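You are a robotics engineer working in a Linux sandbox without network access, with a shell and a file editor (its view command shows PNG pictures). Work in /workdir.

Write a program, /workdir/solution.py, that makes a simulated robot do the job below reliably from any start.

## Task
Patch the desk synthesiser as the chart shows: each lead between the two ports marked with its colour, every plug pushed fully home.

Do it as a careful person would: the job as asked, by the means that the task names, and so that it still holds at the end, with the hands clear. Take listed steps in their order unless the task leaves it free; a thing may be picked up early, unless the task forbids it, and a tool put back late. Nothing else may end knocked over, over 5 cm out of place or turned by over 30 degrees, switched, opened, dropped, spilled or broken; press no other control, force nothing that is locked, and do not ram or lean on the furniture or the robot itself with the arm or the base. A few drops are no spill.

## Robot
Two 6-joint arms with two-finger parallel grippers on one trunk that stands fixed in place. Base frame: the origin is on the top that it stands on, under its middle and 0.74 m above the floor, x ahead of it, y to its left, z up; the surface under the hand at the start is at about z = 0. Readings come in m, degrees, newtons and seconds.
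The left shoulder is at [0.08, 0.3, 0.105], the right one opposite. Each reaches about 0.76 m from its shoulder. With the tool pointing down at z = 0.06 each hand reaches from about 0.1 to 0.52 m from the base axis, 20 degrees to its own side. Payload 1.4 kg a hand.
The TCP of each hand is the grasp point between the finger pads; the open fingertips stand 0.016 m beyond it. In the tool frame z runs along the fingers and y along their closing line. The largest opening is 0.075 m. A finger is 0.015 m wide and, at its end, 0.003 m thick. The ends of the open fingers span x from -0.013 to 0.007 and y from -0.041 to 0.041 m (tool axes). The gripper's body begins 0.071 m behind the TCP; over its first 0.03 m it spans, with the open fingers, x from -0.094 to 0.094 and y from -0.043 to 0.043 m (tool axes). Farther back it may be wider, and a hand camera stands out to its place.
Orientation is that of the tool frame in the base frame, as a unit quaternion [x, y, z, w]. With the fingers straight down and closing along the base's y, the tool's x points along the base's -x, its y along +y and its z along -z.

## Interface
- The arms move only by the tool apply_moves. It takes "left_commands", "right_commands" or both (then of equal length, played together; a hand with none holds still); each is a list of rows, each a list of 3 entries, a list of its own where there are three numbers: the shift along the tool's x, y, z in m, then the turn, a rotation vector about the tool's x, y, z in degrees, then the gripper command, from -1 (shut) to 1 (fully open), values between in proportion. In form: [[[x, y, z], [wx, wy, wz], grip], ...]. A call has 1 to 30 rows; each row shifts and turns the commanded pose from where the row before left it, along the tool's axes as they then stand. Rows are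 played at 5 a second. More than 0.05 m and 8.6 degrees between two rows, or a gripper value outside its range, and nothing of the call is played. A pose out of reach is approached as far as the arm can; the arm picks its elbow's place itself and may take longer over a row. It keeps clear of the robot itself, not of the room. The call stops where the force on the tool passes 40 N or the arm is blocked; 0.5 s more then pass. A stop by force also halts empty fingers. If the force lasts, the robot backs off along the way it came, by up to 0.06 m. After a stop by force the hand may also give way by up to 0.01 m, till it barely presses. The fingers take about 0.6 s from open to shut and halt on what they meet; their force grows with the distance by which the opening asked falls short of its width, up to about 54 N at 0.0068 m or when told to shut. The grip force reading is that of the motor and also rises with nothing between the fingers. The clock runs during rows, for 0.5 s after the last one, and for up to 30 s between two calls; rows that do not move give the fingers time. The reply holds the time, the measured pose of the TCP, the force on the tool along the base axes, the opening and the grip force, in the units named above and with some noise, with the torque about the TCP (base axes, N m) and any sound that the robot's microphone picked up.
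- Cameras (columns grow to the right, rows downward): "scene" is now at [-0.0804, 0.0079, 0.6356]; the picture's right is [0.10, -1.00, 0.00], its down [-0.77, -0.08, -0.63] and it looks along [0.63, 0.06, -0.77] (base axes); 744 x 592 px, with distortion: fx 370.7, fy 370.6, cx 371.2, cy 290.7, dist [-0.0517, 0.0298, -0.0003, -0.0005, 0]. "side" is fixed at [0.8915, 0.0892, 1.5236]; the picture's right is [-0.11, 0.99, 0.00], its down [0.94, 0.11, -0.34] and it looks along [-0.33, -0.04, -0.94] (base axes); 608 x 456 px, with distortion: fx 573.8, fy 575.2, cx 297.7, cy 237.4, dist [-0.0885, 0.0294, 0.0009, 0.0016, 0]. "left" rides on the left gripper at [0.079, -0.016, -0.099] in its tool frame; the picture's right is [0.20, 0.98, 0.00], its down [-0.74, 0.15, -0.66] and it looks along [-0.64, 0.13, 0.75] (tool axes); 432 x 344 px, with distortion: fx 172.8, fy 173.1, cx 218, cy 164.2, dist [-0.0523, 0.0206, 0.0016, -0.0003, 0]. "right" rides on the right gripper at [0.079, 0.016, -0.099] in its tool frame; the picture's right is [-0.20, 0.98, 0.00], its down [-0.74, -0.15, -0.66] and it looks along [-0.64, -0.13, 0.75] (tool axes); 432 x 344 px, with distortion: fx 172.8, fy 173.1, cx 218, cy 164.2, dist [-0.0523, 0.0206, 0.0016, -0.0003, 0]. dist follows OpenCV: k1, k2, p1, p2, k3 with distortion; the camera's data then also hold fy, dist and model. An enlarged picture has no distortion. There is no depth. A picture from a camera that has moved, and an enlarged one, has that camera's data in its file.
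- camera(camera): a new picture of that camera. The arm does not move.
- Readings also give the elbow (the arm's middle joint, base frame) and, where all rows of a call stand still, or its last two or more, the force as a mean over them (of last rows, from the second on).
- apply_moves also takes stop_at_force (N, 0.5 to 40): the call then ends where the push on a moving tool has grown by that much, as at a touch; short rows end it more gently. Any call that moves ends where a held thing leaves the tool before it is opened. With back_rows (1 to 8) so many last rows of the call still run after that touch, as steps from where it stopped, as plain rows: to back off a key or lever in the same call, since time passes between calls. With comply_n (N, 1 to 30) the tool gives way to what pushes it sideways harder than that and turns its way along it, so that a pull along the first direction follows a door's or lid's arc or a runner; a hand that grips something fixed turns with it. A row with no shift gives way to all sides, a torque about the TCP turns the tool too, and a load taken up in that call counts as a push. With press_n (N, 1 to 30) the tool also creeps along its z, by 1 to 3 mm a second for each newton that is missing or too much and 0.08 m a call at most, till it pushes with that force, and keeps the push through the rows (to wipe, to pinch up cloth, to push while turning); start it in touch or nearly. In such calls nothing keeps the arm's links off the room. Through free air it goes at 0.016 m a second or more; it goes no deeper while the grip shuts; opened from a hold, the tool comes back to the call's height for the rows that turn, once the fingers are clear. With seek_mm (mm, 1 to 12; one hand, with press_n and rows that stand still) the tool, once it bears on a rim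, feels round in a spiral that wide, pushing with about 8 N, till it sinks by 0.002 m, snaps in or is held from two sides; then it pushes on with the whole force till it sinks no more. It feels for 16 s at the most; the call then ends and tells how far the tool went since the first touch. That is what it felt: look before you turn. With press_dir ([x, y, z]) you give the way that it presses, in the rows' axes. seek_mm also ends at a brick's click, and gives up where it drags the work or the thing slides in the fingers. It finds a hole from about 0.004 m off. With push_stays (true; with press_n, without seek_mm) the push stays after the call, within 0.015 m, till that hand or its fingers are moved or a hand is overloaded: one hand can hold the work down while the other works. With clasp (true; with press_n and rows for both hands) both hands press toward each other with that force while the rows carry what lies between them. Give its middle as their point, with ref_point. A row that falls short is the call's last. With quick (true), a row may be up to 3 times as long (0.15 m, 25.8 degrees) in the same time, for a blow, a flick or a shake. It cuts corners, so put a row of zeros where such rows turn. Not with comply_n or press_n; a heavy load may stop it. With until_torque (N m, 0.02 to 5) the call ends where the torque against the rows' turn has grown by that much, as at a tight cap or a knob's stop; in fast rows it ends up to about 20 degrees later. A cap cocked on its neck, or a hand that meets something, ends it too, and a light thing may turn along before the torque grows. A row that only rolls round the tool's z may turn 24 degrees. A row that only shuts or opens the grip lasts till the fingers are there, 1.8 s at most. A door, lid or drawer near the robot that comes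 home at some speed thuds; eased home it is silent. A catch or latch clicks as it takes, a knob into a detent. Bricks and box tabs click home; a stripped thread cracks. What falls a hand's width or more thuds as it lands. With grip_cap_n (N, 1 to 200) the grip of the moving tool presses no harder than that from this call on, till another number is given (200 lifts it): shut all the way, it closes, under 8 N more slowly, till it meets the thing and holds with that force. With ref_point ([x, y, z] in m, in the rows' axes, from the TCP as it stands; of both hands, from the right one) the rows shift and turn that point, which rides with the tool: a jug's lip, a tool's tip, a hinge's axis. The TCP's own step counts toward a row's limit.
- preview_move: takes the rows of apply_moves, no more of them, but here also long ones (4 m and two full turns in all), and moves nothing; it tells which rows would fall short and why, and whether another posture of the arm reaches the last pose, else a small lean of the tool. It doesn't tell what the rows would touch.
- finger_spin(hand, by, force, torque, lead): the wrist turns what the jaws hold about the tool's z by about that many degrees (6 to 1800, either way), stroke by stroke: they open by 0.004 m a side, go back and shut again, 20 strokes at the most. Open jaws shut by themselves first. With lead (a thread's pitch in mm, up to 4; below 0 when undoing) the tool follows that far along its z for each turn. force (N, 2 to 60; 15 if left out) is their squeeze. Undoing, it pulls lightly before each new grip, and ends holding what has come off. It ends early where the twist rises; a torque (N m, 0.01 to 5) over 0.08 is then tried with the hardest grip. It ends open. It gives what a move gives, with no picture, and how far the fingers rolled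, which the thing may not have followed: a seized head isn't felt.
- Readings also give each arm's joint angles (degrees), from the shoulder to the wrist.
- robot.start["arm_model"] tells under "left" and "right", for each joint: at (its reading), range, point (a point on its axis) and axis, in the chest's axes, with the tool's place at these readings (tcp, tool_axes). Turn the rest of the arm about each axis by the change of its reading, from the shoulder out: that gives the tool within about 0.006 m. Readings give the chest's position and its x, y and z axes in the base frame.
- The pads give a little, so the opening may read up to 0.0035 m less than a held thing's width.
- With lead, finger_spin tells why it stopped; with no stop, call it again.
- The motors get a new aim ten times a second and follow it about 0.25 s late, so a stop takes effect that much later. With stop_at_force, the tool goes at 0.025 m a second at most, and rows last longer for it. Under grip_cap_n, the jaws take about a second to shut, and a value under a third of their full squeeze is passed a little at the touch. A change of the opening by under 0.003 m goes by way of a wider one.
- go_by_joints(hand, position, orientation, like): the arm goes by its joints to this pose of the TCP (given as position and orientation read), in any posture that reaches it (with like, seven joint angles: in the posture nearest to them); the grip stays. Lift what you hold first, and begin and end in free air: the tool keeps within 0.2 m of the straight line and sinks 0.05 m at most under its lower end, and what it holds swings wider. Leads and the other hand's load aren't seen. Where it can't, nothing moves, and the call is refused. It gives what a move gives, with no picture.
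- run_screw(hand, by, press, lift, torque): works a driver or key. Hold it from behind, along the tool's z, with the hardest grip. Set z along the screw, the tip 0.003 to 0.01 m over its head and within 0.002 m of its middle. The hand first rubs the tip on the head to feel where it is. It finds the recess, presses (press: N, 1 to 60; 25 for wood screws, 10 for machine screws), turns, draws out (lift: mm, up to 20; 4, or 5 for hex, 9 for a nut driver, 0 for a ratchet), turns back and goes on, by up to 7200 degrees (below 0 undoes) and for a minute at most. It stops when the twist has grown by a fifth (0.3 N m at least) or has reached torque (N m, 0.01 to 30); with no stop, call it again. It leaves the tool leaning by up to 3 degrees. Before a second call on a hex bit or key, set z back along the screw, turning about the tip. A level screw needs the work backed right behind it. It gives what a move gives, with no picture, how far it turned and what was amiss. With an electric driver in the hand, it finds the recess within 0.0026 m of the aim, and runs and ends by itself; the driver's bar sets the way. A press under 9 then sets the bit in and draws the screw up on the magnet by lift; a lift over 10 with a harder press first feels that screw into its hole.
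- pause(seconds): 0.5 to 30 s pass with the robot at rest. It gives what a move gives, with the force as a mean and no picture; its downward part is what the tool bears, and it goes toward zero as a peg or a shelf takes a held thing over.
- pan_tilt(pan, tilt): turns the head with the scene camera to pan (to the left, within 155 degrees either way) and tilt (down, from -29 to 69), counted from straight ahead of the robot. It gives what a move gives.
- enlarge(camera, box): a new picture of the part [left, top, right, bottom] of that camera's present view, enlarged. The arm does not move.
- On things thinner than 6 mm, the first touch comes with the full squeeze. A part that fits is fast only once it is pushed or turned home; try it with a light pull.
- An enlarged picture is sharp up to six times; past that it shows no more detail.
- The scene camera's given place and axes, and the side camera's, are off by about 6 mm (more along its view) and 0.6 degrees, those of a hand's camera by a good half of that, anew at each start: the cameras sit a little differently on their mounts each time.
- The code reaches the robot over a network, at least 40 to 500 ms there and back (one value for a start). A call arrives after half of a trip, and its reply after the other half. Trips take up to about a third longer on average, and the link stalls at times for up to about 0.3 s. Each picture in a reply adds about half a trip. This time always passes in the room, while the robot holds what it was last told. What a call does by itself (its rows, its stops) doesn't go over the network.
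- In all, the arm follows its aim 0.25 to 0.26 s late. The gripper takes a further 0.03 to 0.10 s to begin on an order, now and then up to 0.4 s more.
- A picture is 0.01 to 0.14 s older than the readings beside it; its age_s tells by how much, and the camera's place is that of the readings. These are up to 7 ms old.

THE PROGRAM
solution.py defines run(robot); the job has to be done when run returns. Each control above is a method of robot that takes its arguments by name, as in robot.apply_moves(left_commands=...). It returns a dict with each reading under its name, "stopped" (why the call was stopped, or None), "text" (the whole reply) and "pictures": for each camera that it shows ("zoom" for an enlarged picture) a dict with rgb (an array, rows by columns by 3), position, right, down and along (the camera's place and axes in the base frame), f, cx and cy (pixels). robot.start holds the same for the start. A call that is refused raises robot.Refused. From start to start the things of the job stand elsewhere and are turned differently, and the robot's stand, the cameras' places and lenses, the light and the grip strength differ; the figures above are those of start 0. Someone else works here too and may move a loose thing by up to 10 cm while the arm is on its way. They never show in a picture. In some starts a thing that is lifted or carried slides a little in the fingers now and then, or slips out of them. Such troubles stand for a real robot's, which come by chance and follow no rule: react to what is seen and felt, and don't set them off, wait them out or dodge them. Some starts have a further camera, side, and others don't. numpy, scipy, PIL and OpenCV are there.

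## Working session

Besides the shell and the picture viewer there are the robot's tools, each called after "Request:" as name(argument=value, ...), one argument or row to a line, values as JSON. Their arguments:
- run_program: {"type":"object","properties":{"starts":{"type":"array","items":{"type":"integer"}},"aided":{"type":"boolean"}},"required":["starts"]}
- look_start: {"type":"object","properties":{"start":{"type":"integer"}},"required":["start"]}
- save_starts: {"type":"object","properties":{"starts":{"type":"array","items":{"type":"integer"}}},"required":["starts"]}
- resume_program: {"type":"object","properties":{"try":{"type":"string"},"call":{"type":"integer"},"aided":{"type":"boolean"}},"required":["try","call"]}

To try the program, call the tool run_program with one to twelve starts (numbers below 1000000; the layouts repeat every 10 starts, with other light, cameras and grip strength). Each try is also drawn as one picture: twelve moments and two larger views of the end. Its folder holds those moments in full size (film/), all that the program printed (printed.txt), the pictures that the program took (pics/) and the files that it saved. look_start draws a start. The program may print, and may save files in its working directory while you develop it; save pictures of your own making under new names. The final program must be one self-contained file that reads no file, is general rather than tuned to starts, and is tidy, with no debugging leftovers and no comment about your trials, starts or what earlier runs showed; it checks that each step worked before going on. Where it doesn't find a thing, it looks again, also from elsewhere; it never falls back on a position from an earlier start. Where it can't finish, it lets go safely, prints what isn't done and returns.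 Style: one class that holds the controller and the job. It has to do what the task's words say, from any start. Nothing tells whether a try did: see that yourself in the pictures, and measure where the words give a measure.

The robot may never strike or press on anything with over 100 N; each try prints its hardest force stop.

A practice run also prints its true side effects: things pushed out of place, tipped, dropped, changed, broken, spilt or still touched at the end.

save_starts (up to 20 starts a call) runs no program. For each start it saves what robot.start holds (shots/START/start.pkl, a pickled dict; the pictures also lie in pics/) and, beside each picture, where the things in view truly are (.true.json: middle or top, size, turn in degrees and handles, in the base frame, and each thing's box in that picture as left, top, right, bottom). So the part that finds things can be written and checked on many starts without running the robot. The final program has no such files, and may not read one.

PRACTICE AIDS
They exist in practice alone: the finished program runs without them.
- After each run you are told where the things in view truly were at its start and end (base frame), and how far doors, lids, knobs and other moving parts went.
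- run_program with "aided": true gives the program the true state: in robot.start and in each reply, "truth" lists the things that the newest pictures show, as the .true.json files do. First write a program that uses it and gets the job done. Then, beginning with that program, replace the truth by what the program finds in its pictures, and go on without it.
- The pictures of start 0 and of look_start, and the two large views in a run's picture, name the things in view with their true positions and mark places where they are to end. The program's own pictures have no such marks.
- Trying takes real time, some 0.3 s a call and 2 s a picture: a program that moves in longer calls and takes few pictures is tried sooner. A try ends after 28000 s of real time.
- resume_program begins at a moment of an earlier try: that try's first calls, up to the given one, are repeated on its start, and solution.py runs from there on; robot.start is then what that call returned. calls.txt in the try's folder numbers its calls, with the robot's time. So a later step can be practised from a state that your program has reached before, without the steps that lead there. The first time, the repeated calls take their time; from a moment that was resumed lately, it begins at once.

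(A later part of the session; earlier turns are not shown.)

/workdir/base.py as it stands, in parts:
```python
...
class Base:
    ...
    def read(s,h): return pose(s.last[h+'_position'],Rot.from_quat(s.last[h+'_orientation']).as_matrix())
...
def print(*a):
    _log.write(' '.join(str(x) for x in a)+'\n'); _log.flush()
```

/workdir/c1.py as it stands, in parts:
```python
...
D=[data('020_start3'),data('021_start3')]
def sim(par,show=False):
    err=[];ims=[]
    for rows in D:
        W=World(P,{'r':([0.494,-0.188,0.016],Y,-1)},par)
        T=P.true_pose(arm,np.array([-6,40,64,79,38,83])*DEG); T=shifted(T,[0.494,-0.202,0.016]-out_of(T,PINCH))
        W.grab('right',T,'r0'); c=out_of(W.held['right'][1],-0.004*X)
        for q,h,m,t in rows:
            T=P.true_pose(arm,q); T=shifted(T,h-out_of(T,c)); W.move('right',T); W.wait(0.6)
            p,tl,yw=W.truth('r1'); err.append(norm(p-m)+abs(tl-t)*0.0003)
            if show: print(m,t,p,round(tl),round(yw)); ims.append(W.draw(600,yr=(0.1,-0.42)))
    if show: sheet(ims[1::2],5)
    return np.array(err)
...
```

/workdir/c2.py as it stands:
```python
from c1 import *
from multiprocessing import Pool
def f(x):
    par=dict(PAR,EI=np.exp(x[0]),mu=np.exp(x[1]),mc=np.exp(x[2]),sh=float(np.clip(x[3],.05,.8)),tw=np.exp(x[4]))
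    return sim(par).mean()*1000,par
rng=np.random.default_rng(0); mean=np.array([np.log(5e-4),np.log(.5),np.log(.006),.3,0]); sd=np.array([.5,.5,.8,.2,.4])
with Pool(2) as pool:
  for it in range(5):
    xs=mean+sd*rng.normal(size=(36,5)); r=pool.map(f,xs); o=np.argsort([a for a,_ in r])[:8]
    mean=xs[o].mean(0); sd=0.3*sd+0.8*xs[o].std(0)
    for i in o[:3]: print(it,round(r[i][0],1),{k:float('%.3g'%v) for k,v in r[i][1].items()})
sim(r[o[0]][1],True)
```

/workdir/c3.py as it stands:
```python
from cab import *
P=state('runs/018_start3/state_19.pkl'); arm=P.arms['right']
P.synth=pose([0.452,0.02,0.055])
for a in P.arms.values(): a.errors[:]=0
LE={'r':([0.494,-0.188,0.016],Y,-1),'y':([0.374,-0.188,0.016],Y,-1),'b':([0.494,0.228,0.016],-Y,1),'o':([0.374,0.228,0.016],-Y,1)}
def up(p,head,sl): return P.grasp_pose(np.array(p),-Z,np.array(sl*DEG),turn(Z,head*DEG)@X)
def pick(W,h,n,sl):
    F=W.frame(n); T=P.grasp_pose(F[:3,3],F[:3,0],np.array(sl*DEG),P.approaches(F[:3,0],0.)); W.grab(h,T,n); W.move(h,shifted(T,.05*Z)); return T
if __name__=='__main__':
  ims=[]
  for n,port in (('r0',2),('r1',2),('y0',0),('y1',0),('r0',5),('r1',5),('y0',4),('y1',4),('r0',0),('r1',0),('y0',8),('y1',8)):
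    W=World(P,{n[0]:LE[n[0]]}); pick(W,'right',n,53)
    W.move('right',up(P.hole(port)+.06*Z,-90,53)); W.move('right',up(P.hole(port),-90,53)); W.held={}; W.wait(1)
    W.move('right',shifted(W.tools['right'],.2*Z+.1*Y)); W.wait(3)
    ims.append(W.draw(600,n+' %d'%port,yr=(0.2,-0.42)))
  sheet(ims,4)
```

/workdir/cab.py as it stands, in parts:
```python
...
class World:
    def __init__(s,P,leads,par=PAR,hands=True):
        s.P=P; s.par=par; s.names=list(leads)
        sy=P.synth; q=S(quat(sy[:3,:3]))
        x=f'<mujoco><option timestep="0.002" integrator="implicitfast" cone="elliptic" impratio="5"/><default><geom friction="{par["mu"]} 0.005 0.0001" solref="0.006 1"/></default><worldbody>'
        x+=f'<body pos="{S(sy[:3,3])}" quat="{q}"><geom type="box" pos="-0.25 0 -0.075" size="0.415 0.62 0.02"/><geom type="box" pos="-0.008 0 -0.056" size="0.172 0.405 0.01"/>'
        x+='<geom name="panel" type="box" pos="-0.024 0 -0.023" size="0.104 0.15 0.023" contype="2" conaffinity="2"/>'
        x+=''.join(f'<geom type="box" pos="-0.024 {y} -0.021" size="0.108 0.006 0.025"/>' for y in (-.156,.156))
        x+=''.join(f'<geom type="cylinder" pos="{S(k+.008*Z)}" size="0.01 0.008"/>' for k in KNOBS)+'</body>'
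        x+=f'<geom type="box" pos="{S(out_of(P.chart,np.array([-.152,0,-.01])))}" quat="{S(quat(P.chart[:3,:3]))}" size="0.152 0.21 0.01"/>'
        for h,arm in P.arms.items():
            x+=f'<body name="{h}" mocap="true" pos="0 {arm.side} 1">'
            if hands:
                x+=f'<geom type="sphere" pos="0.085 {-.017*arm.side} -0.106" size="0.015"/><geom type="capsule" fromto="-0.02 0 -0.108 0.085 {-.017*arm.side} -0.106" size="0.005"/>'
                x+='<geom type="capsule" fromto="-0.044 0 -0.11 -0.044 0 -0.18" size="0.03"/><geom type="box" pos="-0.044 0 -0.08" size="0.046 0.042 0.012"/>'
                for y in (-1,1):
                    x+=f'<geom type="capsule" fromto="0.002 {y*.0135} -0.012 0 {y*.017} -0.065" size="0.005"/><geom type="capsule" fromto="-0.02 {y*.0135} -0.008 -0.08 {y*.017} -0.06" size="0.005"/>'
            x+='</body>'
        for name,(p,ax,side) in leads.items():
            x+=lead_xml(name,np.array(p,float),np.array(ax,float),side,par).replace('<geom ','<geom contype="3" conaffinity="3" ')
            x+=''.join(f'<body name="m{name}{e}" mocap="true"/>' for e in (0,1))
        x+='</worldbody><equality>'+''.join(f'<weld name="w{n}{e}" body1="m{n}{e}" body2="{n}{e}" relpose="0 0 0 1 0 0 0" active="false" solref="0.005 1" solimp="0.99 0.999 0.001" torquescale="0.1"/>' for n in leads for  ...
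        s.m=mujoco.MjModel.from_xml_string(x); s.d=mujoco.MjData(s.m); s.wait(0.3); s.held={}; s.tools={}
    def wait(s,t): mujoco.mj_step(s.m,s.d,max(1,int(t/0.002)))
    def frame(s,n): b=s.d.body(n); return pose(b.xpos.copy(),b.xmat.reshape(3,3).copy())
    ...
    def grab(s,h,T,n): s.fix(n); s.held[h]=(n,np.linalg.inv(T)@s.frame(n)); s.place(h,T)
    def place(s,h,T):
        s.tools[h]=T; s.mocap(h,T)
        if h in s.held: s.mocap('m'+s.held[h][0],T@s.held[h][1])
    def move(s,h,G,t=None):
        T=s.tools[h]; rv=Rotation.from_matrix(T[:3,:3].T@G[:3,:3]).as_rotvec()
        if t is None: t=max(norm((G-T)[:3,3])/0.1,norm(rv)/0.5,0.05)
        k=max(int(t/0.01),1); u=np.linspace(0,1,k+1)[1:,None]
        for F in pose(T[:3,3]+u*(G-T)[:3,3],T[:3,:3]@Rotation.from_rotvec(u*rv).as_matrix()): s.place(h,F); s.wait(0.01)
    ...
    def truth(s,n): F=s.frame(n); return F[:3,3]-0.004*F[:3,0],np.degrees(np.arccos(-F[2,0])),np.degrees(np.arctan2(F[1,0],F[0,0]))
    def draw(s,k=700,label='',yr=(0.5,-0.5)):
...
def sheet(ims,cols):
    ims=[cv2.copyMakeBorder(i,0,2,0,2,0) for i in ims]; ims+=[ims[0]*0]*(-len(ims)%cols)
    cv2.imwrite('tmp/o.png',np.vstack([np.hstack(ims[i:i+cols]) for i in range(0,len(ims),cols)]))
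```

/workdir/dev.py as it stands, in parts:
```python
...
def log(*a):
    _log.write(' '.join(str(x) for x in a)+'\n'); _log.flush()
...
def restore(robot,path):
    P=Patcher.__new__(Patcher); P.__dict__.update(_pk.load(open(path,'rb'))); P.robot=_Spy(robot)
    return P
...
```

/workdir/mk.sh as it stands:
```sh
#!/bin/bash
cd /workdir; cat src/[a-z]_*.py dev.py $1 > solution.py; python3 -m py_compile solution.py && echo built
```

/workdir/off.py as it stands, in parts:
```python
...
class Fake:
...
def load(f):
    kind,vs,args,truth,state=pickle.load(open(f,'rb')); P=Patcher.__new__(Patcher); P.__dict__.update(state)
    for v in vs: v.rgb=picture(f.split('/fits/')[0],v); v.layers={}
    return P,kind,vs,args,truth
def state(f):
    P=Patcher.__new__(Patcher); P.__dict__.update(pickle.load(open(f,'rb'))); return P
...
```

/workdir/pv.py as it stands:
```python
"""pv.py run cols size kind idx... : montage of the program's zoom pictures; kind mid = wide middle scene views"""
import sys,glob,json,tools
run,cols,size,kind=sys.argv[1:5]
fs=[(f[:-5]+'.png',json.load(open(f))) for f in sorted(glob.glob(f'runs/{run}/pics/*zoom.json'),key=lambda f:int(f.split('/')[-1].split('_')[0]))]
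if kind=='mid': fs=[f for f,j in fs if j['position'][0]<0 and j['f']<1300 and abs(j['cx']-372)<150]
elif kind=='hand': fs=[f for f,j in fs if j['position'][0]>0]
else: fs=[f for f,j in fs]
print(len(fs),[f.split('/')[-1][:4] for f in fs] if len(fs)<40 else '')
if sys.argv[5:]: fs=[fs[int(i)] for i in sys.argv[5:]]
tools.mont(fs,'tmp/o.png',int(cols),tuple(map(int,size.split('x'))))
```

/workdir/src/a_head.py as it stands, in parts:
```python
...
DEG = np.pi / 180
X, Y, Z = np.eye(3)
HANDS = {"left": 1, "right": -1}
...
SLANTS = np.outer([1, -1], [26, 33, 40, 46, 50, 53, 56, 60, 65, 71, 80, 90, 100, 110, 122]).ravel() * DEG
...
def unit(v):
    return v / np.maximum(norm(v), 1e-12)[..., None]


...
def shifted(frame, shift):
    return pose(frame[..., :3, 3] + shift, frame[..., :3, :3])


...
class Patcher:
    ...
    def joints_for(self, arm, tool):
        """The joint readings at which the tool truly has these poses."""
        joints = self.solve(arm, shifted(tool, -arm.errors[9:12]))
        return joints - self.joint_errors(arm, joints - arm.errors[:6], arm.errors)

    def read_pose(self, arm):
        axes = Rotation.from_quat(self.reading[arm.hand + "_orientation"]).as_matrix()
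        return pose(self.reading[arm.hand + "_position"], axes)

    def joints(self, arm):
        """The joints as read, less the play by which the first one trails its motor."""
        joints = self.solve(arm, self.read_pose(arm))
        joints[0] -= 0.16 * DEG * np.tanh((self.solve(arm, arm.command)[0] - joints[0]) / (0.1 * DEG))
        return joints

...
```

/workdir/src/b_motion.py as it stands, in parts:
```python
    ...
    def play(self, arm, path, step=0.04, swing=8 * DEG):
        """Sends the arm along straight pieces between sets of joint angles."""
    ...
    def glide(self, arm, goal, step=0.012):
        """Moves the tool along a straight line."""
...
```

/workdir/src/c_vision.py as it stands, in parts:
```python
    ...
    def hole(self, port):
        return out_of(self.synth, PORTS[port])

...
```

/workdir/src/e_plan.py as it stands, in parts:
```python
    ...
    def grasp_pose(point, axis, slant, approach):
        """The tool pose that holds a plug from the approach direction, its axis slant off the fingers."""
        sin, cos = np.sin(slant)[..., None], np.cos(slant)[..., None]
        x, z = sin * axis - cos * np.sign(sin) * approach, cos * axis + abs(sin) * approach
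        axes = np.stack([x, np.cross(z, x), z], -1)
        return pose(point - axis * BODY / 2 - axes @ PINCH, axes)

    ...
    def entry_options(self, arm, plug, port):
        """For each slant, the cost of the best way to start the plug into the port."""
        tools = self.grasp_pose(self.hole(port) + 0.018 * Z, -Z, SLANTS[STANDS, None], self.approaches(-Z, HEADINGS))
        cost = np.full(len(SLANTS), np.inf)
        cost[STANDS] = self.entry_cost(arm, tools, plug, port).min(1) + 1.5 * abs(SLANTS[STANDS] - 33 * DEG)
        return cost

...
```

View /workdir/tmp/o.png

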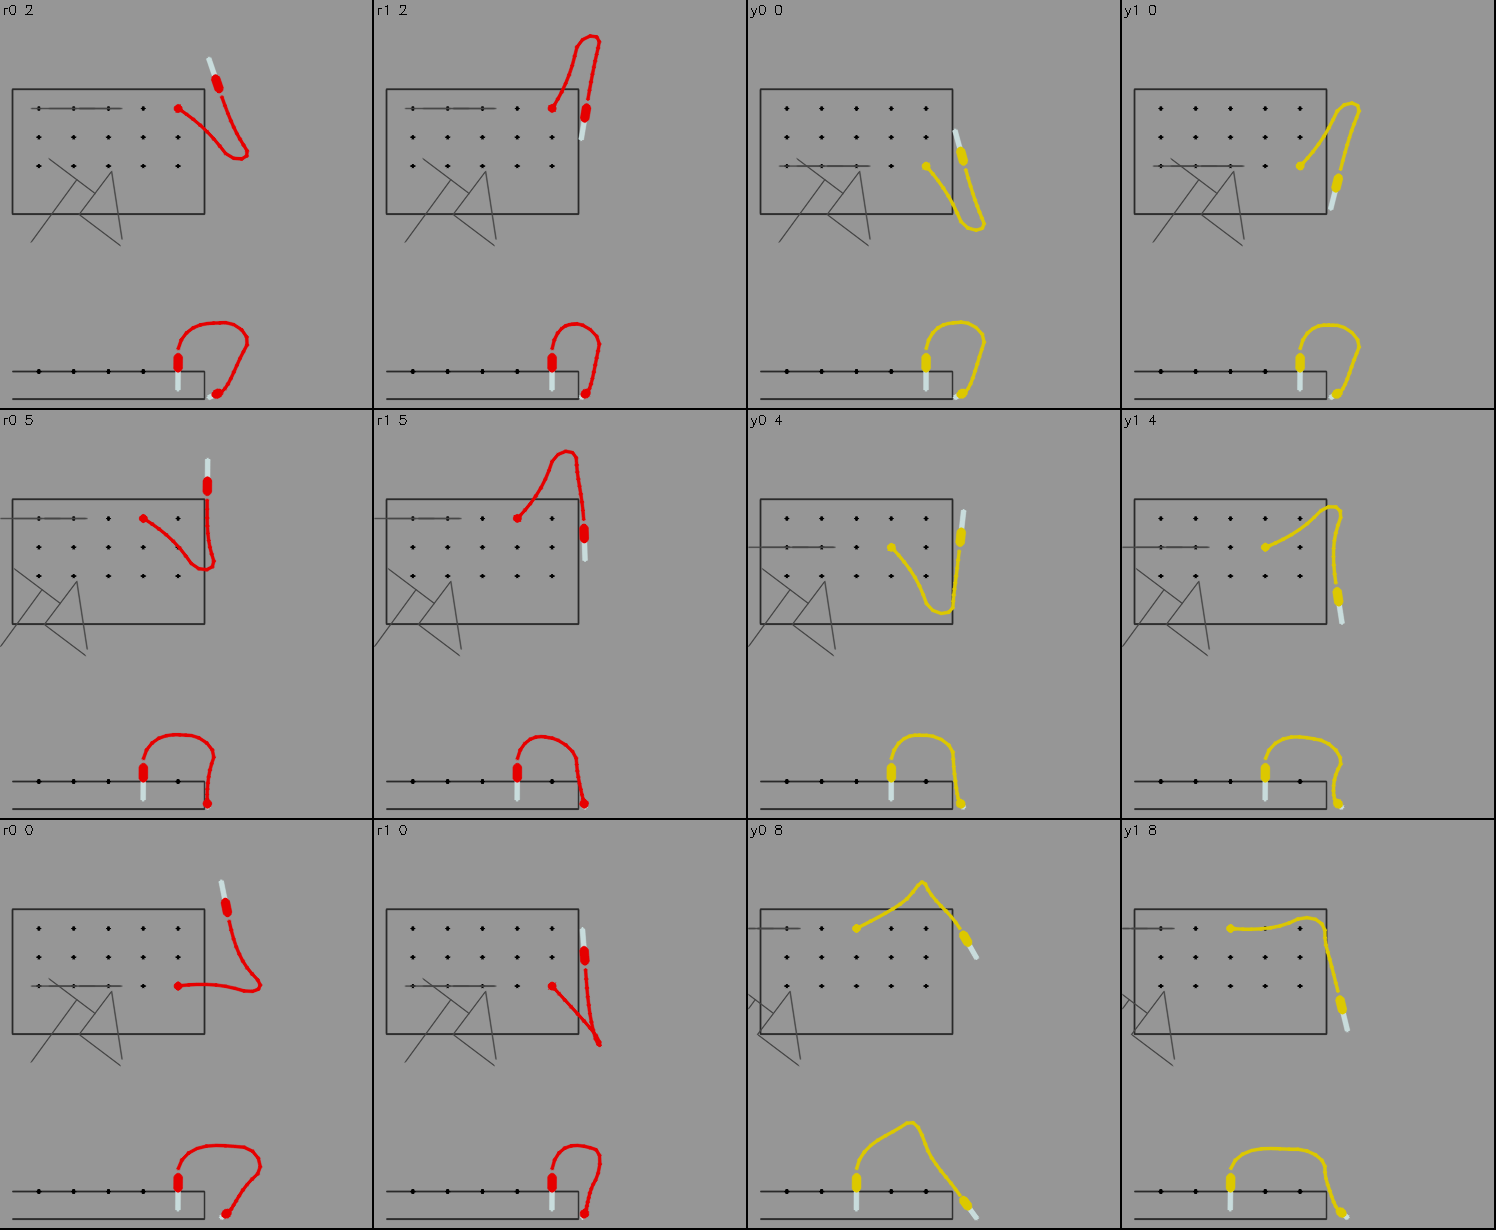

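```bash
cd /workdir && cat > x7.py <<'E'
def run(robot):
  try:
    P=restore(robot,'/workdir/runs/018_start3/state_19.pkl'); P.overview=[]
    P.reading=robot.start if 'right_position' in robot.start else P.robot.pause(seconds=0.5)
    arm=P.arms['right']; arm.command=P.read_pose(arm); arm.grip=-1
    def shot(tag,at=[0.42,-0.1,0.28]):
        t=P.robot.enlarge(camera='scene',box=[250,0,550,240]); log(tag,t.get('time'),round(_time.time()-_t0),(P.joints(arm)/DEG).round(1),[(x['centre'],x.get('tilt'),x.get('turn')) for x in P.robot.truth if x['name']=='red patch plug'])
    shot('start')
    G=P.grasp_pose(np.array([0.42,-0.17,0.46]),Y,np.array(54*DEG),unit(np.array([1,0,-.5])))
    log(P.joints_for(arm,G)/DEG)
    P.play(arm,[P.joints_for(arm,G)],0.015)
    for i in range(3): shot('up')
    P.glide(arm,shifted(G,0.16*Y),0.02)
    for k in range(4):
        for i in range(6): shot('swing')
        P.robot.pause(seconds=4)
  except Exception: log(_tb.format_exc())
E
./mk.sh x7.py; tail -3 runs/021_start3/calls.txt | cut -c1-200; grep -n apply runs/021_start3/calls.txt | tail -2 | cut -c1-100
```

```text
built
105 206.2 s enlarge
106 206.4 s enlarge
107 206.7 s enlarge
95:95 202.1 s apply_moves
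101:101 205.2 s apply_moves
```

Request:
resume_program(
  try="021_start3",
  call=101,
  aided=true,
)

```text
start 3: the program ran to its end; ended at 236 s after 34 calls; force stops 0; side effects: dm lead red a is still touched; dm lead red is still touched; picture: runs/022_start3/film.png
truly, at the start (base frame, m): green synthesiser lead middle [0.221, -0.539, 0.003]; green patch plug middle [0.299, -0.46, 0.007], turned 100.0 degrees; green patch plug middle [0.325, -0.5, 0.007], turned -32.0 degrees; red synthesiser lead middle [0.518, -0.301, 0.012]; red patch plug middle [0.494, -0.192, 0.016], turned 155.0 degrees; red patch plug middle [0.542, -0.192, 0.016], turned 25.0 degrees; yellow synthesiser lead middle [0.398, -0.301, 0.012]; yellow patch plug middle [0.374, -0.192, 0.016], turned 148.0 degrees; yellow patch plug middle [0.422, -0.192, 0.016], turned 32.0 degrees; blue synthesiser lead middle [0.518, 0.341, 0.012]; blue patch plug middle [0.542, 0.232, 0.016], turned -24.0 degrees; blue patch plug middle [0.494, 0.232, 0.016], turned -149.0 degrees; white synthesiser lead middle [0.095, 0.46, 0.003]; white patch plug middle [0.194, 0.514, 0.007], turned 82.0 degrees; white patch plug middle [0.207, 0.467, 0.007], turned -50.0 degrees; orange synthesiser lead middle [0.398, 0.341, 0.012]
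truly, at the end (base frame, m): green synthesiser lead middle [0.221, -0.539, 0.003]; green patch plug middle [0.299, -0.46, 0.007], turned 100.0 degrees; green patch plug middle [0.325, -0.5, 0.007], turned -32.0 degrees; red synthesiser lead middle [0.412, -0.078, 0.322]; red patch plug middle [0.41, -0.011, 0.459], turned -2.0 degrees; red patch plug middle [0.422, -0.089, 0.136], turned 56.0 degrees; yellow synthesiser lead middle [0.398, -0.301, 0.012]; yellow patch plug middle [0.374, -0.192, 0.016], turned 146.0 degrees; yellow patch plug middle [0.422, -0.192, 0.016], turned 29.0 degrees; blue synthesiser lead middle [0.518, 0.341, 0.012]; blue patch plug middle [0.542, 0.232, 0.016], turned -24.0 degrees; blue patch plug middle [0.494, 0.232, 0.016], turned -148.0 degrees; white synthesiser lead middle [0.095, 0.46, 0.003]; white patch plug middle [0.194, 0.514, 0.007], turned 82.0 degrees; white patch plug middle [0.207, 0.467, 0.007], turned -50.0 degrees; orange synthesiser lead middle [0.398, 0.341, 0.012]
```

```bash
cd /workdir && cut -c1-200 runs/022_start3/log.txt; python3 pv.py 022_start3 4 400x318 all 1 4 6 20
```

```text
start None 36 [ 4.7  9.3 56.8 72.1 34.3 94.8] [([0.471, -0.123, 0.327], 90, None), ([0.495, -0.252, 0.041], 23, None)]
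[-4.0705 -1.9669 47.0306 73.8406 39.4003 88.0201]
up None 43 [-3.3 -2.5 48.2 73.  38.6 88.7] [([0.414, -0.169, 0.46], 90, None), ([0.439, -0.274, 0.14], 6, None)]
up None 45 [-3.3 -2.5 48.2 73.  38.6 88.7] [([0.414, -0.169, 0.46], 90, None), ([0.444, -0.256, 0.138], 6, None)]
up None 46 [-3.3 -2.5 48.2 73.  38.6 88.7] [([0.414, -0.169, 0.46], 90, None), ([0.422, -0.229, 0.136], 5, None)]
swing None 53 [ 29.5   3.   44.4  65.4   9.  102.8] [([0.41, -0.011, 0.457], 89, None), ([0.428, -0.099, 0.135], 3, None)]
swing None 54 [ 29.5   3.   44.4  65.4   9.  102.8] [([0.41, -0.011, 0.457], 89, None), ([0.431, -0.113, 0.137], 5, None)]
swing None 55 [ 29.5   3.   44.4  65.4   9.  102.8] [([0.41, -0.011, 0.457], 89, None), ([0.42, -0.088, 0.134], 2, None)]
swing None 57 [ 29.5   3.   44.4  65.4   9.  102.8] [([0.41, -0.011, 0.457], 89, None), ([0.414, -0.07, 0.134], 5, None)]
swing None 58 [ 29.5   3.   44.4  65.4   9.  102.8] [([0.41, -0.011, 0.457], 89, None), ([0.421, -0.083, 0.134], 3, None)]
swing None 59 [ 29.5   3.   44.4  65.4   9.  102.8] [([0.41, -0.011, 0.457], 89, None), ([0.432, -0.111, 0.137], 5, None)]
swing None 68 [ 29.5   3.   44.4  65.4   9.  102.8] [([0.41, -0.011, 0.458], 89, None), ([0.418, -0.08, 0.134], 4, None)]
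swing None 70 [ 29.5   3.   44.4  65.4   9.  102.8] [([0.41, -0.011, 0.458], 89, None), ([0.425, -0.096, 0.135], 3, None)]
swing None 71 [ 29.5   3.   44.4  65.4   9.  102.8] [([0.41, -0.011, 0.458], 89, None), ([0.428, -0.104, 0.136], 4, None)]
swing None 72 [ 29.5   3.   44.4  65.4   9.  102.8] [([0.41, -0.011, 0.458], 89, None), ([0.424, -0.092, 0.135], 2, None)]
swing None 73 [ 29.5   3.   44.4  65.4   9.  102.8] [([0.41, -0.011, 0.458], 89, None), ([0.418, -0.079, 0.134], 4, None)]
swing None 74 [ 29.5   3.   44.4  65.4   9.  102.8] [([0.41, -0.011, 0.458], 89, None), ([0.421, -0.086, 0.135], 3, None)]
swing None 83 [ 29.5   3.   44.4  65.4   9.  102.8] [([0.41, -0.011, 0.458], 89, None), ([0.422, -0.087, 0.135], 3, None)]
swing None 84 [ 29.5   3.   44.4  65.4   9.  102.8] [([0.41, -0.011, 0.458], 89, None), ([0.42, -0.084, 0.135], 3, None)]
swing None 85 [ 29.5   3.   44.4  65.4   9.  102.8] [([0.41, -0.011, 0.458], 89, None), ([0.422, -0.091, 0.135], 2, None)]
swing None 86 [ 29.5   3.   44.4  65.4   9.  102.8] [([0.41, -0.011, 0.458], 89, None), ([0.426, -0.098, 0.136], 3, None)]
swing None 88 [ 29.5   3.   44.4  65.4   9.  102.8] [([0.41, -0.011, 0.458], 89, None), ([0.425, -0.094, 0.136], 2, None)]
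swing None 89 [ 29.5   3.   44.4  65.4   9.  102.8] [([0.41, -0.011, 0.458], 89, None), ([0.421, -0.086, 0.135], 3, None)]
swing None 98 [ 29.5   3.   44.4  65.4   9.  102.8] [([0.41, -0.011, 0.458], 89, None), ([0.425, -0.096, 0.136], 2, None)]
swing None 99 [ 29.5   3.   44.4  65.4   9.  102.8] [([0.41, -0.011, 0.458], 89, None), ([0.424, -0.093, 0.136], 2, None)]
swing None 101 [ 29.5   3.   44.4  65.4   9.  102.8] [([0.41, -0.011, 0.458], 89, None), ([0.422, -0.087, 0.135], 3, None)]
swing None 102 [ 29.5   3.   44.4  65.4   9.  102.8] [([0.41, -0.011, 0.458], 89, None), ([0.422, -0.088, 0.135], 2, None)]
swing None 103 [ 29.5   3.   44.4  65.4   9.  102.8] [([0.41, -0.011, 0.458], 89, None), ([0.424, -0.094, 0.136], 2, None)]
swing None 104 [ 29.5   3.   44.4  65.4   9.  102.8] [([0.41, -0.011, 0.458], 89, None), ([0.425, -0.095, 0.136], 2, None)]
28 ['128_', '130_', '131_', '132_', '134_', '135_', '136_', '137_', '138_', '139_', '142_', '143_', '144_', '145_', '146_', '147_', '149_', '150_', '151_', '152_', '153_', '154_', '157_', '158_', '159_', '160_', '161_', '162_']
```

View /workdir/tmp/o.png

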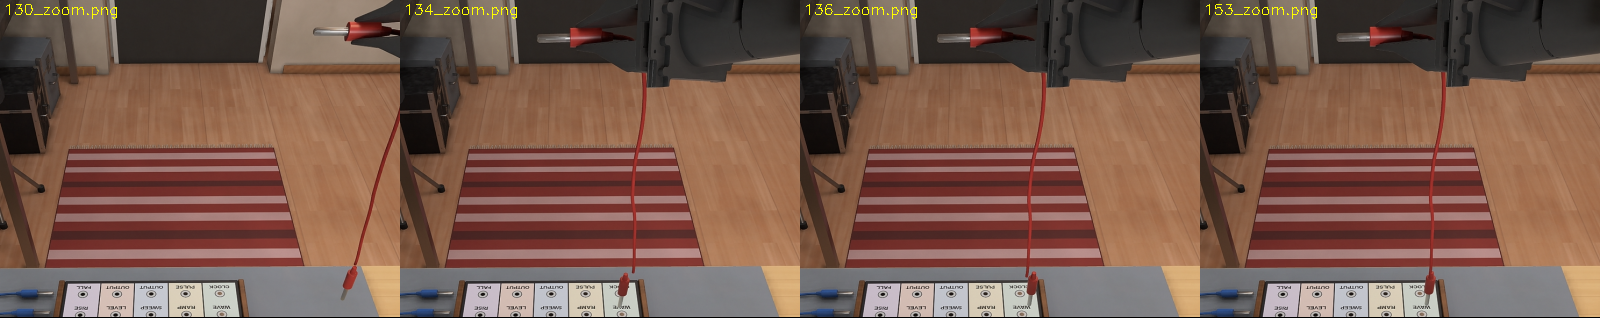

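```bash
cd /workdir && python3 - <<'E'
import re
s=open('c1.py').read()
s=s.replace("def sim(par","D[1]+=[(np.array([-3.3,-2.5,48.2,73,38.6,88.7])*DEG,np.array([.414,-.169,.46]),np.array([.428,-.249,.137]),3)]\ndef sim(par")
s=s.replace("p,tl,yw=W.truth('r1');","""if h[2]>.4:
                for i in range(40): W.wait(.05); W.d.qvel[:]*=.5
            p,tl,yw=W.truth('r1');""").replace("abs(tl-t)*0.0003","abs(tl-t)*0.001")
open('c1.py','w').write(s)
s=open('cab.py').read().replace('cone="elliptic" impratio="5"','cone="elliptic" impratio="{par.get("imp",5)}"'); open('cab.py','w').write(s)
s=open('c2.py').read().replace("np.log(5e-4),np.log(.5),np.log(.006),.3,0]","np.log(1.5e-4),np.log(.15),np.log(.004),.2,-.3]").replace("sim(r[o[0]][1],True)","sim(r[o[0]][1],True)"); open('c2.py','w').write(s)
import cv2
im=cv2.imread('runs/022_start3/pics/161_zoom.png'); cv2.imwrite('tmp/z.png',cv2.resize(im[440:592,350:540],None,fx=3,fy=3,interpolation=2))
E
OMP_NUM_THREADS=1 python3 c2.py | tail -26
```

```text
3 11.8 {'n': 20.0, 'EI': 0.000195, 'm': 0.015, 'mc': 0.00227, 'sh': 0.05, 'mu': 0.102, 'tau': 0.05, 'tw': 0.62}
3 12.1 {'n': 20.0, 'EI': 0.000203, 'm': 0.015, 'mc': 0.00196, 'sh': 0.05, 'mu': 0.107, 'tau': 0.05, 'tw': 0.739}
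3 12.2 {'n': 20.0, 'EI': 0.000212, 'm': 0.015, 'mc': 0.00313, 'sh': 0.05, 'mu': 0.109, 'tau': 0.05, 'tw': 0.587}
4 11.5 {'n': 20.0, 'EI': 0.000201, 'm': 0.015, 'mc': 0.0018, 'sh': 0.05, 'mu': 0.117, 'tau': 0.05, 'tw': 0.564}
4 11.5 {'n': 20.0, 'EI': 0.000189, 'm': 0.015, 'mc': 0.00198, 'sh': 0.05, 'mu': 0.099, 'tau': 0.05, 'tw': 0.498}
4 11.5 {'n': 20.0, 'EI': 0.000188, 'm': 0.015, 'mc': 0.00184, 'sh': 0.05, 'mu': 0.104, 'tau': 0.05, 'tw': 0.596}
[ 0.545 -0.192  0.016] 90 [ 0.5443 -0.1903  0.016 ] 90 94
[ 0.544 -0.185  0.016] 90 [ 0.5433 -0.1825  0.016 ] 90 108
[ 0.544 -0.182  0.016] 90 [ 0.5433 -0.1806  0.016 ] 90 117
[ 0.545 -0.179  0.016] 90 [ 0.5429 -0.1769  0.016 ] 90 128
[ 0.544 -0.173  0.017] 82 [ 0.5425 -0.1743  0.0165] 82 138
[ 0.543 -0.164  0.017] 82 [ 0.5428 -0.171   0.0165] 82 151
[ 0.543 -0.154  0.017] 82 [ 0.5426 -0.1627  0.0165] 82 169
[ 0.539 -0.141  0.016] 82 [ 0.5422 -0.1487  0.0165] 82 -165
[ 0.541 -0.137  0.016] 82 [ 0.5439 -0.1378  0.0193] 77 -132
[ 0.541 -0.131  0.017] 81 [ 0.5391 -0.1232  0.0209] 73 -90
[ 0.54  -0.129  0.016] 82 [ 0.5405 -0.1192  0.021 ] 73 -86
[ 0.54  -0.129  0.016] 82 [ 0.5405 -0.1187  0.0209] 74 -86
[ 0.544 -0.192  0.016] 90 [ 0.5442 -0.1918  0.016 ] 90 88
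[ 0.547 -0.192  0.016] 90 [ 0.5459 -0.1918  0.016 ] 90 81
[ 0.549 -0.191  0.017] 82 [ 0.5467 -0.1909  0.0165] 82 76
[ 0.549 -0.192  0.017] 82 [ 0.5448 -0.1925  0.0165] 82 69
[ 0.497 -0.284  0.029] 56 [ 0.528  -0.2268  0.0257] 64 65
[ 0.501 -0.275  0.038] 34 [ 0.5074 -0.2686  0.0374] 35 60
[ 0.495 -0.252  0.041] 23 [ 0.5026 -0.247   0.0398] 27 -19
[ 0.428 -0.249  0.137] 3 [ 0.4128 -0.2443  0.1232] 2 -54
```

View /workdir/tmp/z.png

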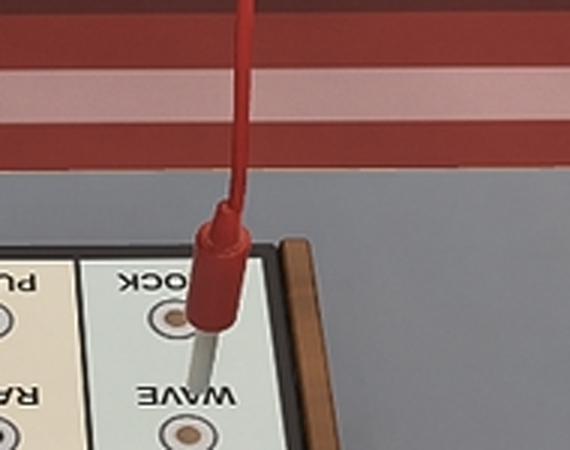

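```bash
cd /workdir && sed -i "s/^PAR=.*/PAR=dict(n=20,EI=2.1e-4,m=0.015,mc=0.003,sh=0.05,mu=0.12,tau=0.05,tw=0.6)/" cab.py && cat > c4.py <<'E'
from c3 import *
LE.update(g=([0.3,-0.46,0.007],X,-1),w=([0.3,0.5,0.007],X,1))
W=World(P,LE); ims=[]
for h,s in HANDS.items(): W.place(h,up([0.4,0.5*s,0.3],-90*s,53))
for n,A,pa,pb in (('y0','right',8,9),('r0','right',5,6),('b0','left',13,10),('w0','left',14,7),('g0','right',1,3),('o0','left',12,2)):
    s=HANDS[A]; B='left' if s<0 else 'right'; m=n[0]+'1'
    T=pick(W,A,n,53); W.move(A,shifted(T,0.55*Z))
    G=P.grasp_pose(np.array([0.35,0.02-0.08*s,0.56]),-s*Y,np.array(53*DEG),unit(np.array([1,0,-.5]))); W.move(A,G)
    for i in range(30): W.wait(.05); W.d.qvel[:]*=.5
    F=W.frame(m); W.grab(B,P.grasp_pose(F[:3,3],F[:3,0],np.array(53*DEG),unit(s*Y-(s*Y@F[:3,0])*F[:3,0])),m)
    W.move(A,up(P.hole(pa)+[0,.08*s,.15],-90*s,53))
    W.move(B,up(P.hole(pb)+.06*Z,90*s,53)); W.move(B,up(P.hole(pb),90*s,53)); del W.held[B]
    ims.append(W.draw(750,n,yr=(0.27,-0.23)))
    W.move(B,shifted(W.tools[B],[0,-.06*s,.12])); W.move(B,up([0.4,-0.5*s,0.3],90*s,53))
    W.move(A,up(P.hole(pa)+.06*Z,-90*s,53)); W.move(A,up(P.hole(pa),-90*s,53)); del W.held[A]
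    W.move(A,shifted(W.tools[A],[0,.06*s,.12])); W.move(A,up([0.4,0.5*s,0.3],-90*s,53))
    ims.append(W.draw(750,n,yr=(0.27,-0.23))); sheet(ims,4)
E
time python3 c4.py; cat t8.py | head -30
```

```text
from off import *
for st in (3,5):
    P=state(f'runs/016_start{st}/state_prep.pkl')
    for p in P.plugs:
        if p.colour=='white' and st==3: p.point=None
    for h,arm in P.arms.items():
        t=np.array([P.entry_options(arm,None,port) for port in range(15)])
        for k in (19,): print(h,round(SLANTS[k]/DEG),t[:,k].round(1))
    for p in P.plugs[::2]:
        if p.point is None: continue
        for g in P.wanted[p.colour]:
            t0=time.time(); r=P.plan(p,g); print(p.colour,p.point,g,r.arm.hand,r.port,round(r.slant/DEG),round(r.total,1),'%.1fs'%(time.time()-t0))
real	3m13.092s
user	3m13.112s
sys	0m0.064s
```

View /workdir/tmp/o.png

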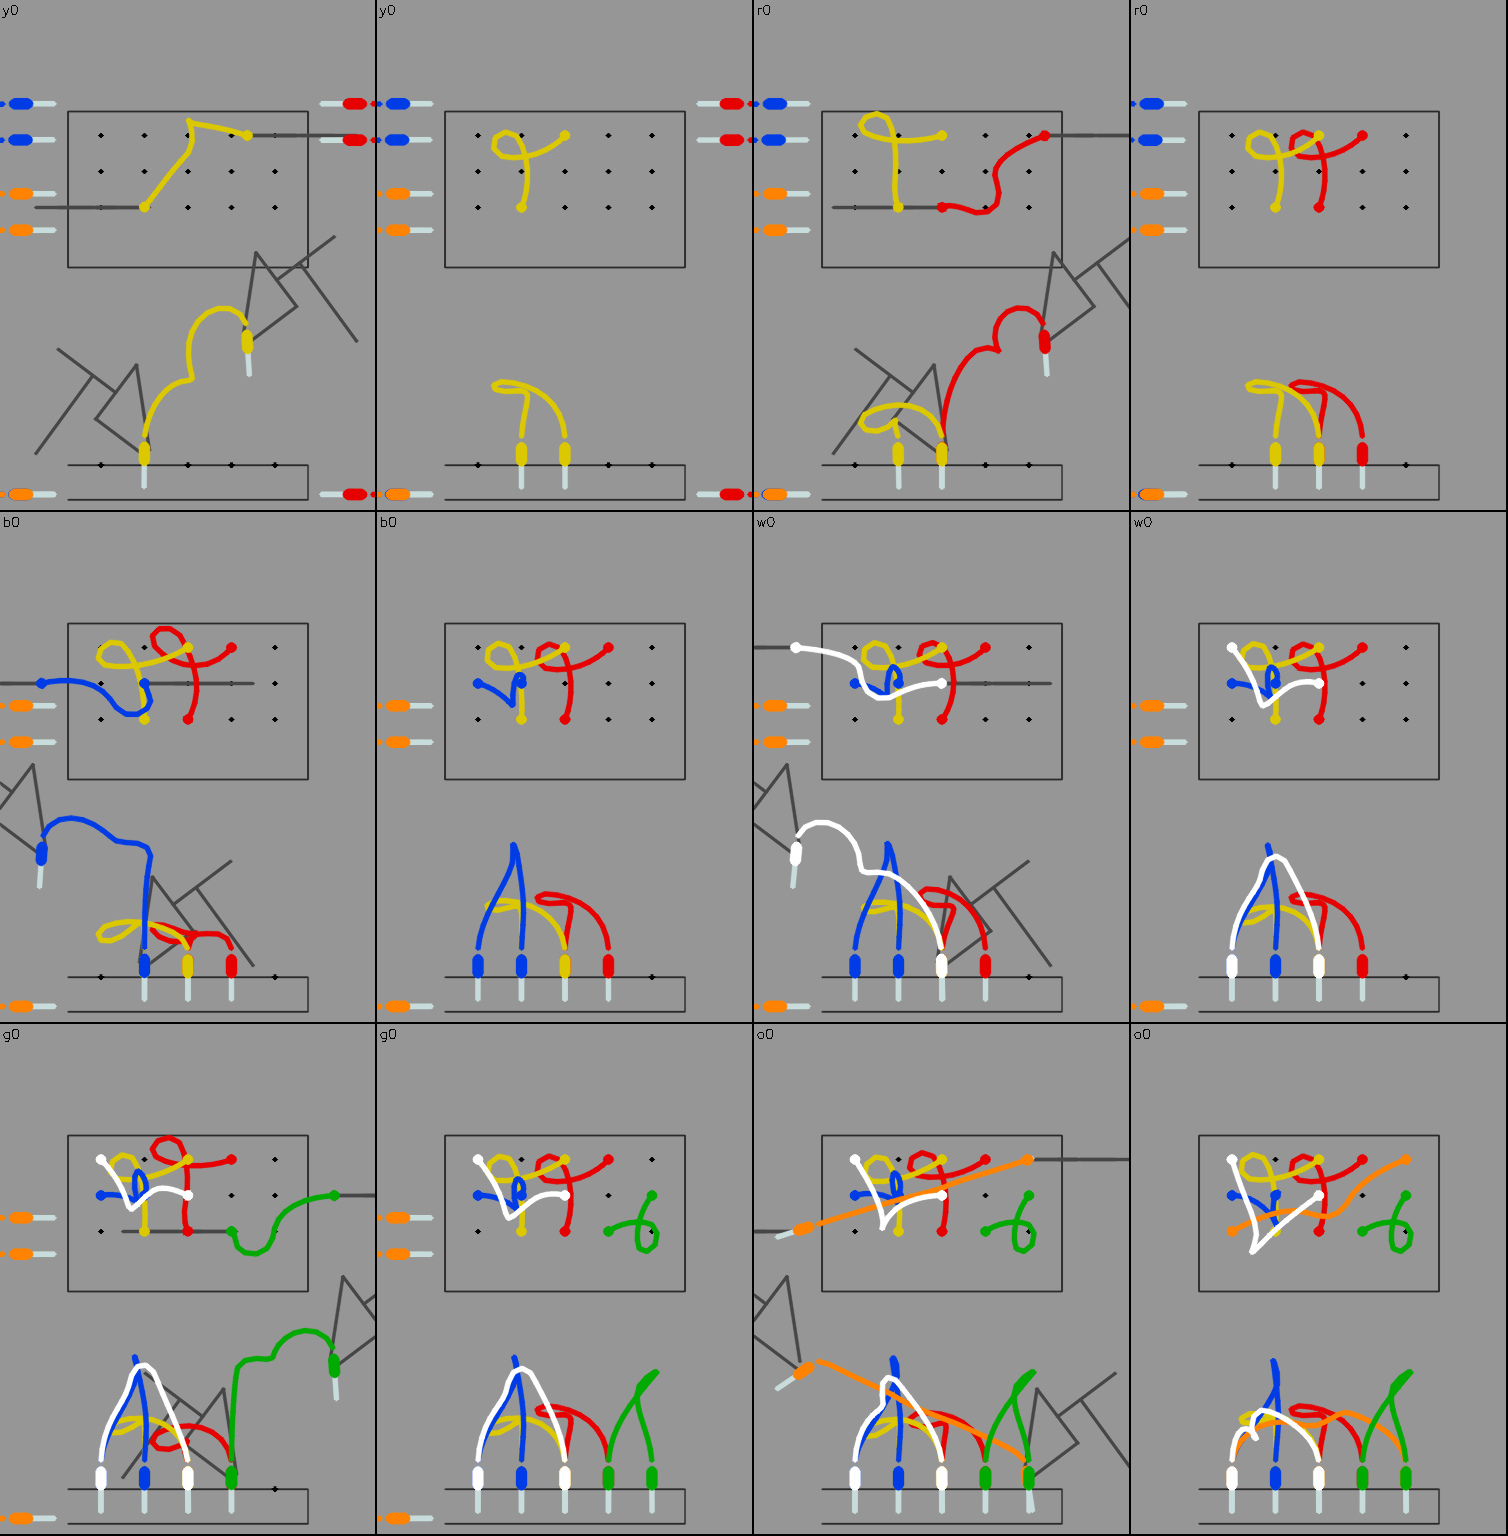

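```bash
cd /workdir && cat > t8.py <<'E'
from off import *
np.set_printoptions(linewidth=200)
for st in (0,1,3,5):
    P=state(f'runs/016_start{st}/state_prep.pkl'); P.plugs=[]
    print(st,P.synth[:3,3],P.chart[:3,3],round(P.chart[0,1]/DEG),[a.base for a in P.arms.values()])
    for h,arm in P.arms.items():
        t=np.array([P.entry_options(arm,None,port) for port in range(15)])
        for k in (2,4,6,19) if st in (3,5) else (4,): print(h[0],round(SLANTS[k]/DEG),t[:,k].round(1))
import json
for s in range(10):
    t=json.load(open(glob.glob(f'shots/{s}/pics/*scene.true.json')[0])); t=t if isinstance(t,list) else t.get('things',t)
    st=Fake(s).start
    print(s,[(x['name'][:9],x['centre'][:2]) for x in t if 'centre' in x and (x['name'][:5] in('green','white') or 'plug' not in x['name'] and 'lead' not in x['name'] or 'red synth' in x['name'])],np.round(st['arm_model']['left']['point'][0],3))
E
python3 t8.py
```

```text
0 [0.4556 0.0213 0.055 ] [0.2646 0.0091 0.    ] -4 [array([0.0598, 0.3001, 0.105 ]), array([ 0.0598, -0.2999,  0.105 ])]
l 50 [0.5 0.6 1.7 0.4 0.4 0.5 0.4 0.4 0.4 0.4 0.4 0.4 0.4 0.4 0.4]
r 50 [ 0.4  0.4  0.4  0.4  0.4  0.4  0.4  0.4  0.5  0.5  0.9  1.   9.5  8.7 11. ]
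1 [0.4351 0.042  0.055 ] [ 0.2345 -0.0181  0.    ] -4 [array([0.06  , 0.3001, 0.105 ]), array([ 0.06  , -0.2999,  0.105 ])]
l 50 [0.4 0.5 0.8 0.4 0.4 0.5 0.4 0.4 0.4 0.4 0.4 0.4 0.4 0.4 0.4]
r 50 [ 0.4  0.4  0.4  0.4  0.4  0.4  2.3  3.3  3.8  9.5  9.4 11.4 12.1 12.5 13.8]
3 [0.4549 0.0172 0.055 ] [ 0.2672 -0.0026  0.    ] -3 [array([0.0599, 0.3   , 0.1049]), array([ 0.0599, -0.3   ,  0.1049])]
l 40 [0.2 0.6 3.8 0.2 0.2 0.6 0.2 0.2 0.2 0.2 0.2 0.2 0.2 0.2 0.2]
l 50 [0.4 0.5 0.8 0.4 0.4 0.5 0.4 0.4 0.4 0.4 0.4 0.4 0.4 0.4 0.4]
l 56 [1.8 2.3 2.4 1.6 2.3 2.3 1.3 2.4 2.4 0.6 0.6 0.6 0.6 0.6 0.6]
l -50 [2.5 3.1 inf 2.4 2.4 2.6 2.3 2.3 2.3 2.5 2.4 2.4 2.2 2.2 2.2]
r 40 [ 0.2  0.2  0.3  0.2  0.2  0.3  0.2  0.5  1.6  8.   9.6 12.3 14.2 16.2  inf]
r 50 [ 0.4  0.4  0.4  0.4  0.4  0.4  0.4  0.4  0.5  1.8  4.5  5.  12.5 11.8 13.3]
r 56 [ 0.6  0.6  0.6  0.6  0.6  0.6  1.5  2.4  2.4  1.8  3.9  3.9 12.1 11.6 12.1]
r -50 [ 2.2  2.2  2.4  2.8  2.6  3.2  2.3  2.5  3.6  2.5  2.8  inf 12.   inf  inf]
5 [ 0.4613 -0.0886  0.055 ] [ 0.264  -0.0435  0.    ] 2 [array([0.0599, 0.3002, 0.105 ]), array([ 0.0599, -0.2998,  0.105 ])]
l 40 [inf inf inf 0.5 1.5 inf 0.2 0.3 1.1 0.2 0.2 0.3 0.2 0.2 0.2]
l 50 [1.5 2.3 inf 0.5 0.6 1.2 0.4 0.4 0.6 0.4 0.4 0.4 0.4 0.4 0.4]
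l 56 [2.4 2.8 3.7 1.9 2.3 2.6 1.6 2.5 2.5 0.6 0.6 0.6 0.6 0.6 0.6]
l -50 [inf inf inf 2.6 3.4 inf 2.4 2.5 3.8 3.1 3.  2.6 2.3 2.3 2.2]
r 40 [ 0.2  0.2  0.3  0.2  0.2  0.3  0.2  0.2  0.3  3.1  4.4  5.8  9.7 10.2 14.1]
r 50 [0.4 0.4 0.5 0.4 0.4 0.5 0.4 0.4 0.5 0.9 1.4 2.  7.3 7.4 8.7]
r 56 [0.6 0.6 0.6 0.6 0.6 0.6 1.2 2.3 2.3 1.4 2.3 2.4 5.  7.7 8.4]
r -50 [2.2 2.2 2.2 2.6 2.6 2.7 2.3 2.3 2.4 2.3 2.2 2.7 6.2 6.6 6.8]
0 [('green syn', [0.339, -0.416]), ('green pat', [0.451, -0.425]), ('green pat', [0.435, -0.47]), ('red synth', [0.518, -0.301]), ('white syn', [0.208, 0.456]), ('white pat', [0.283, 0.539]), ('white pat', [0.311, 0.5])] [ 0.06   0.3   -0.041]
1 [('green syn', [0.344, -0.442]), ('green pat', [0.454, -0.455]), ('green pat', [0.439, -0.501]), ('red synth', [0.522, -0.288]), ('white syn', [0.342, 0.575]), ('white pat', [0.449, 0.543]), ('white pat', [0.426, 0.501])] [ 0.06   0.3   -0.041]
2 [('green syn', [0.222, -0.467]), ('green pat', [0.334, -0.466]), ('green pat', [0.324, -0.513]), ('red synth', [0.518, -0.301]), ('white syn', [0.29, 0.57]), ('white pat', [0.401, 0.562]), ('white pat', [0.388, 0.516])] [ 0.06   0.3   -0.041]
3 [('green syn', [0.221, -0.539]), ('green pat', [0.299, -0.46]), ('green pat', [0.325, -0.5]), ('red synth', [0.518, -0.301]), ('white syn', [0.095, 0.46]), ('white pat', [0.194, 0.514]), ('white pat', [0.207, 0.467])] [ 0.06   0.3   -0.041]
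4 [('green syn', [0.163, -0.514]), ('green pat', [0.258, -0.456]), ('green pat', [0.274, -0.501]), ('red synth', [0.518, -0.301]), ('white syn', [0.291, 0.515]), ('white pat', [0.402, 0.505]), ('white pat', [0.388, 0.459])] [ 0.06   0.3   -0.041]
5 [('green syn', [0.14, -0.508]), ('green pat', [0.247, -0.541]), ('green pat', [0.223, -0.583]), ('red synth', [0.518, -0.401]), ('white syn', [0.306, 0.388]), ('white pat', [0.416, 0.404]), ('white pat', [0.413, 0.356])] [ 0.06   0.3   -0.041]
6 [('green syn', [0.288, -0.491]), ('green pat', [0.377, -0.423]), ('green pat', [0.397, -0.467]), ('red synth', [0.518, -0.301]), ('white syn', [0.167, 0.545]), ('white pat', [0.276, 0.523]), ('white pat', [0.257, 0.479])] [ 0.06   0.3   -0.041]
7 [('green syn', [0.321, -0.559]), ('green pat', [0.393, -0.474]), ('green pat', [0.422, -0.512]), ('red synth', [0.518, -0.301]), ('white syn', [0.33, 0.541]), ('white pat', [0.442, 0.538]), ('white pat', [0.431, 0.491])] [ 0.06   0.3   -0.041]
8 [('green syn', [0.251, -0.436]), ('green pat', [0.363, -0.441]), ('green pat', [0.35, -0.488]), ('red synth', [0.518, -0.301]), ('white syn', [0.307, 0.547]), ('white pat', [0.418, 0.537]), ('white pat', [0.403, 0.491])] [ 0.06   0.3   -0.041]
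9 [('green syn', [0.348, -0.496]), ('green pat', [0.443, -0.437]), ('green pat', [0.459, -0.482]), ('red synth', [0.518, -0.301]), ('white syn', [0.142, 0.507]), ('white pat', [0.253, 0.497]), ('white pat', [0.239, 0.452])] [ 0.06   0.3   -0.041]
```

```bash
cd /workdir && python3 - <<'E'
import cv2,numpy as np
a=cv2.imread('runs/020_start3/pics/134_zoom.png')[0:330,80:520]; b=cv2.imread('runs/020_start3/pics/110_zoom.png')[110:440,304:744]; c=cv2.imread('runs/022_start3/pics/161_zoom.png')[0:330,230:670]
cv2.imwrite('tmp/o.png',np.hstack([a,b,c]))
E
```

```text
(no output)
```

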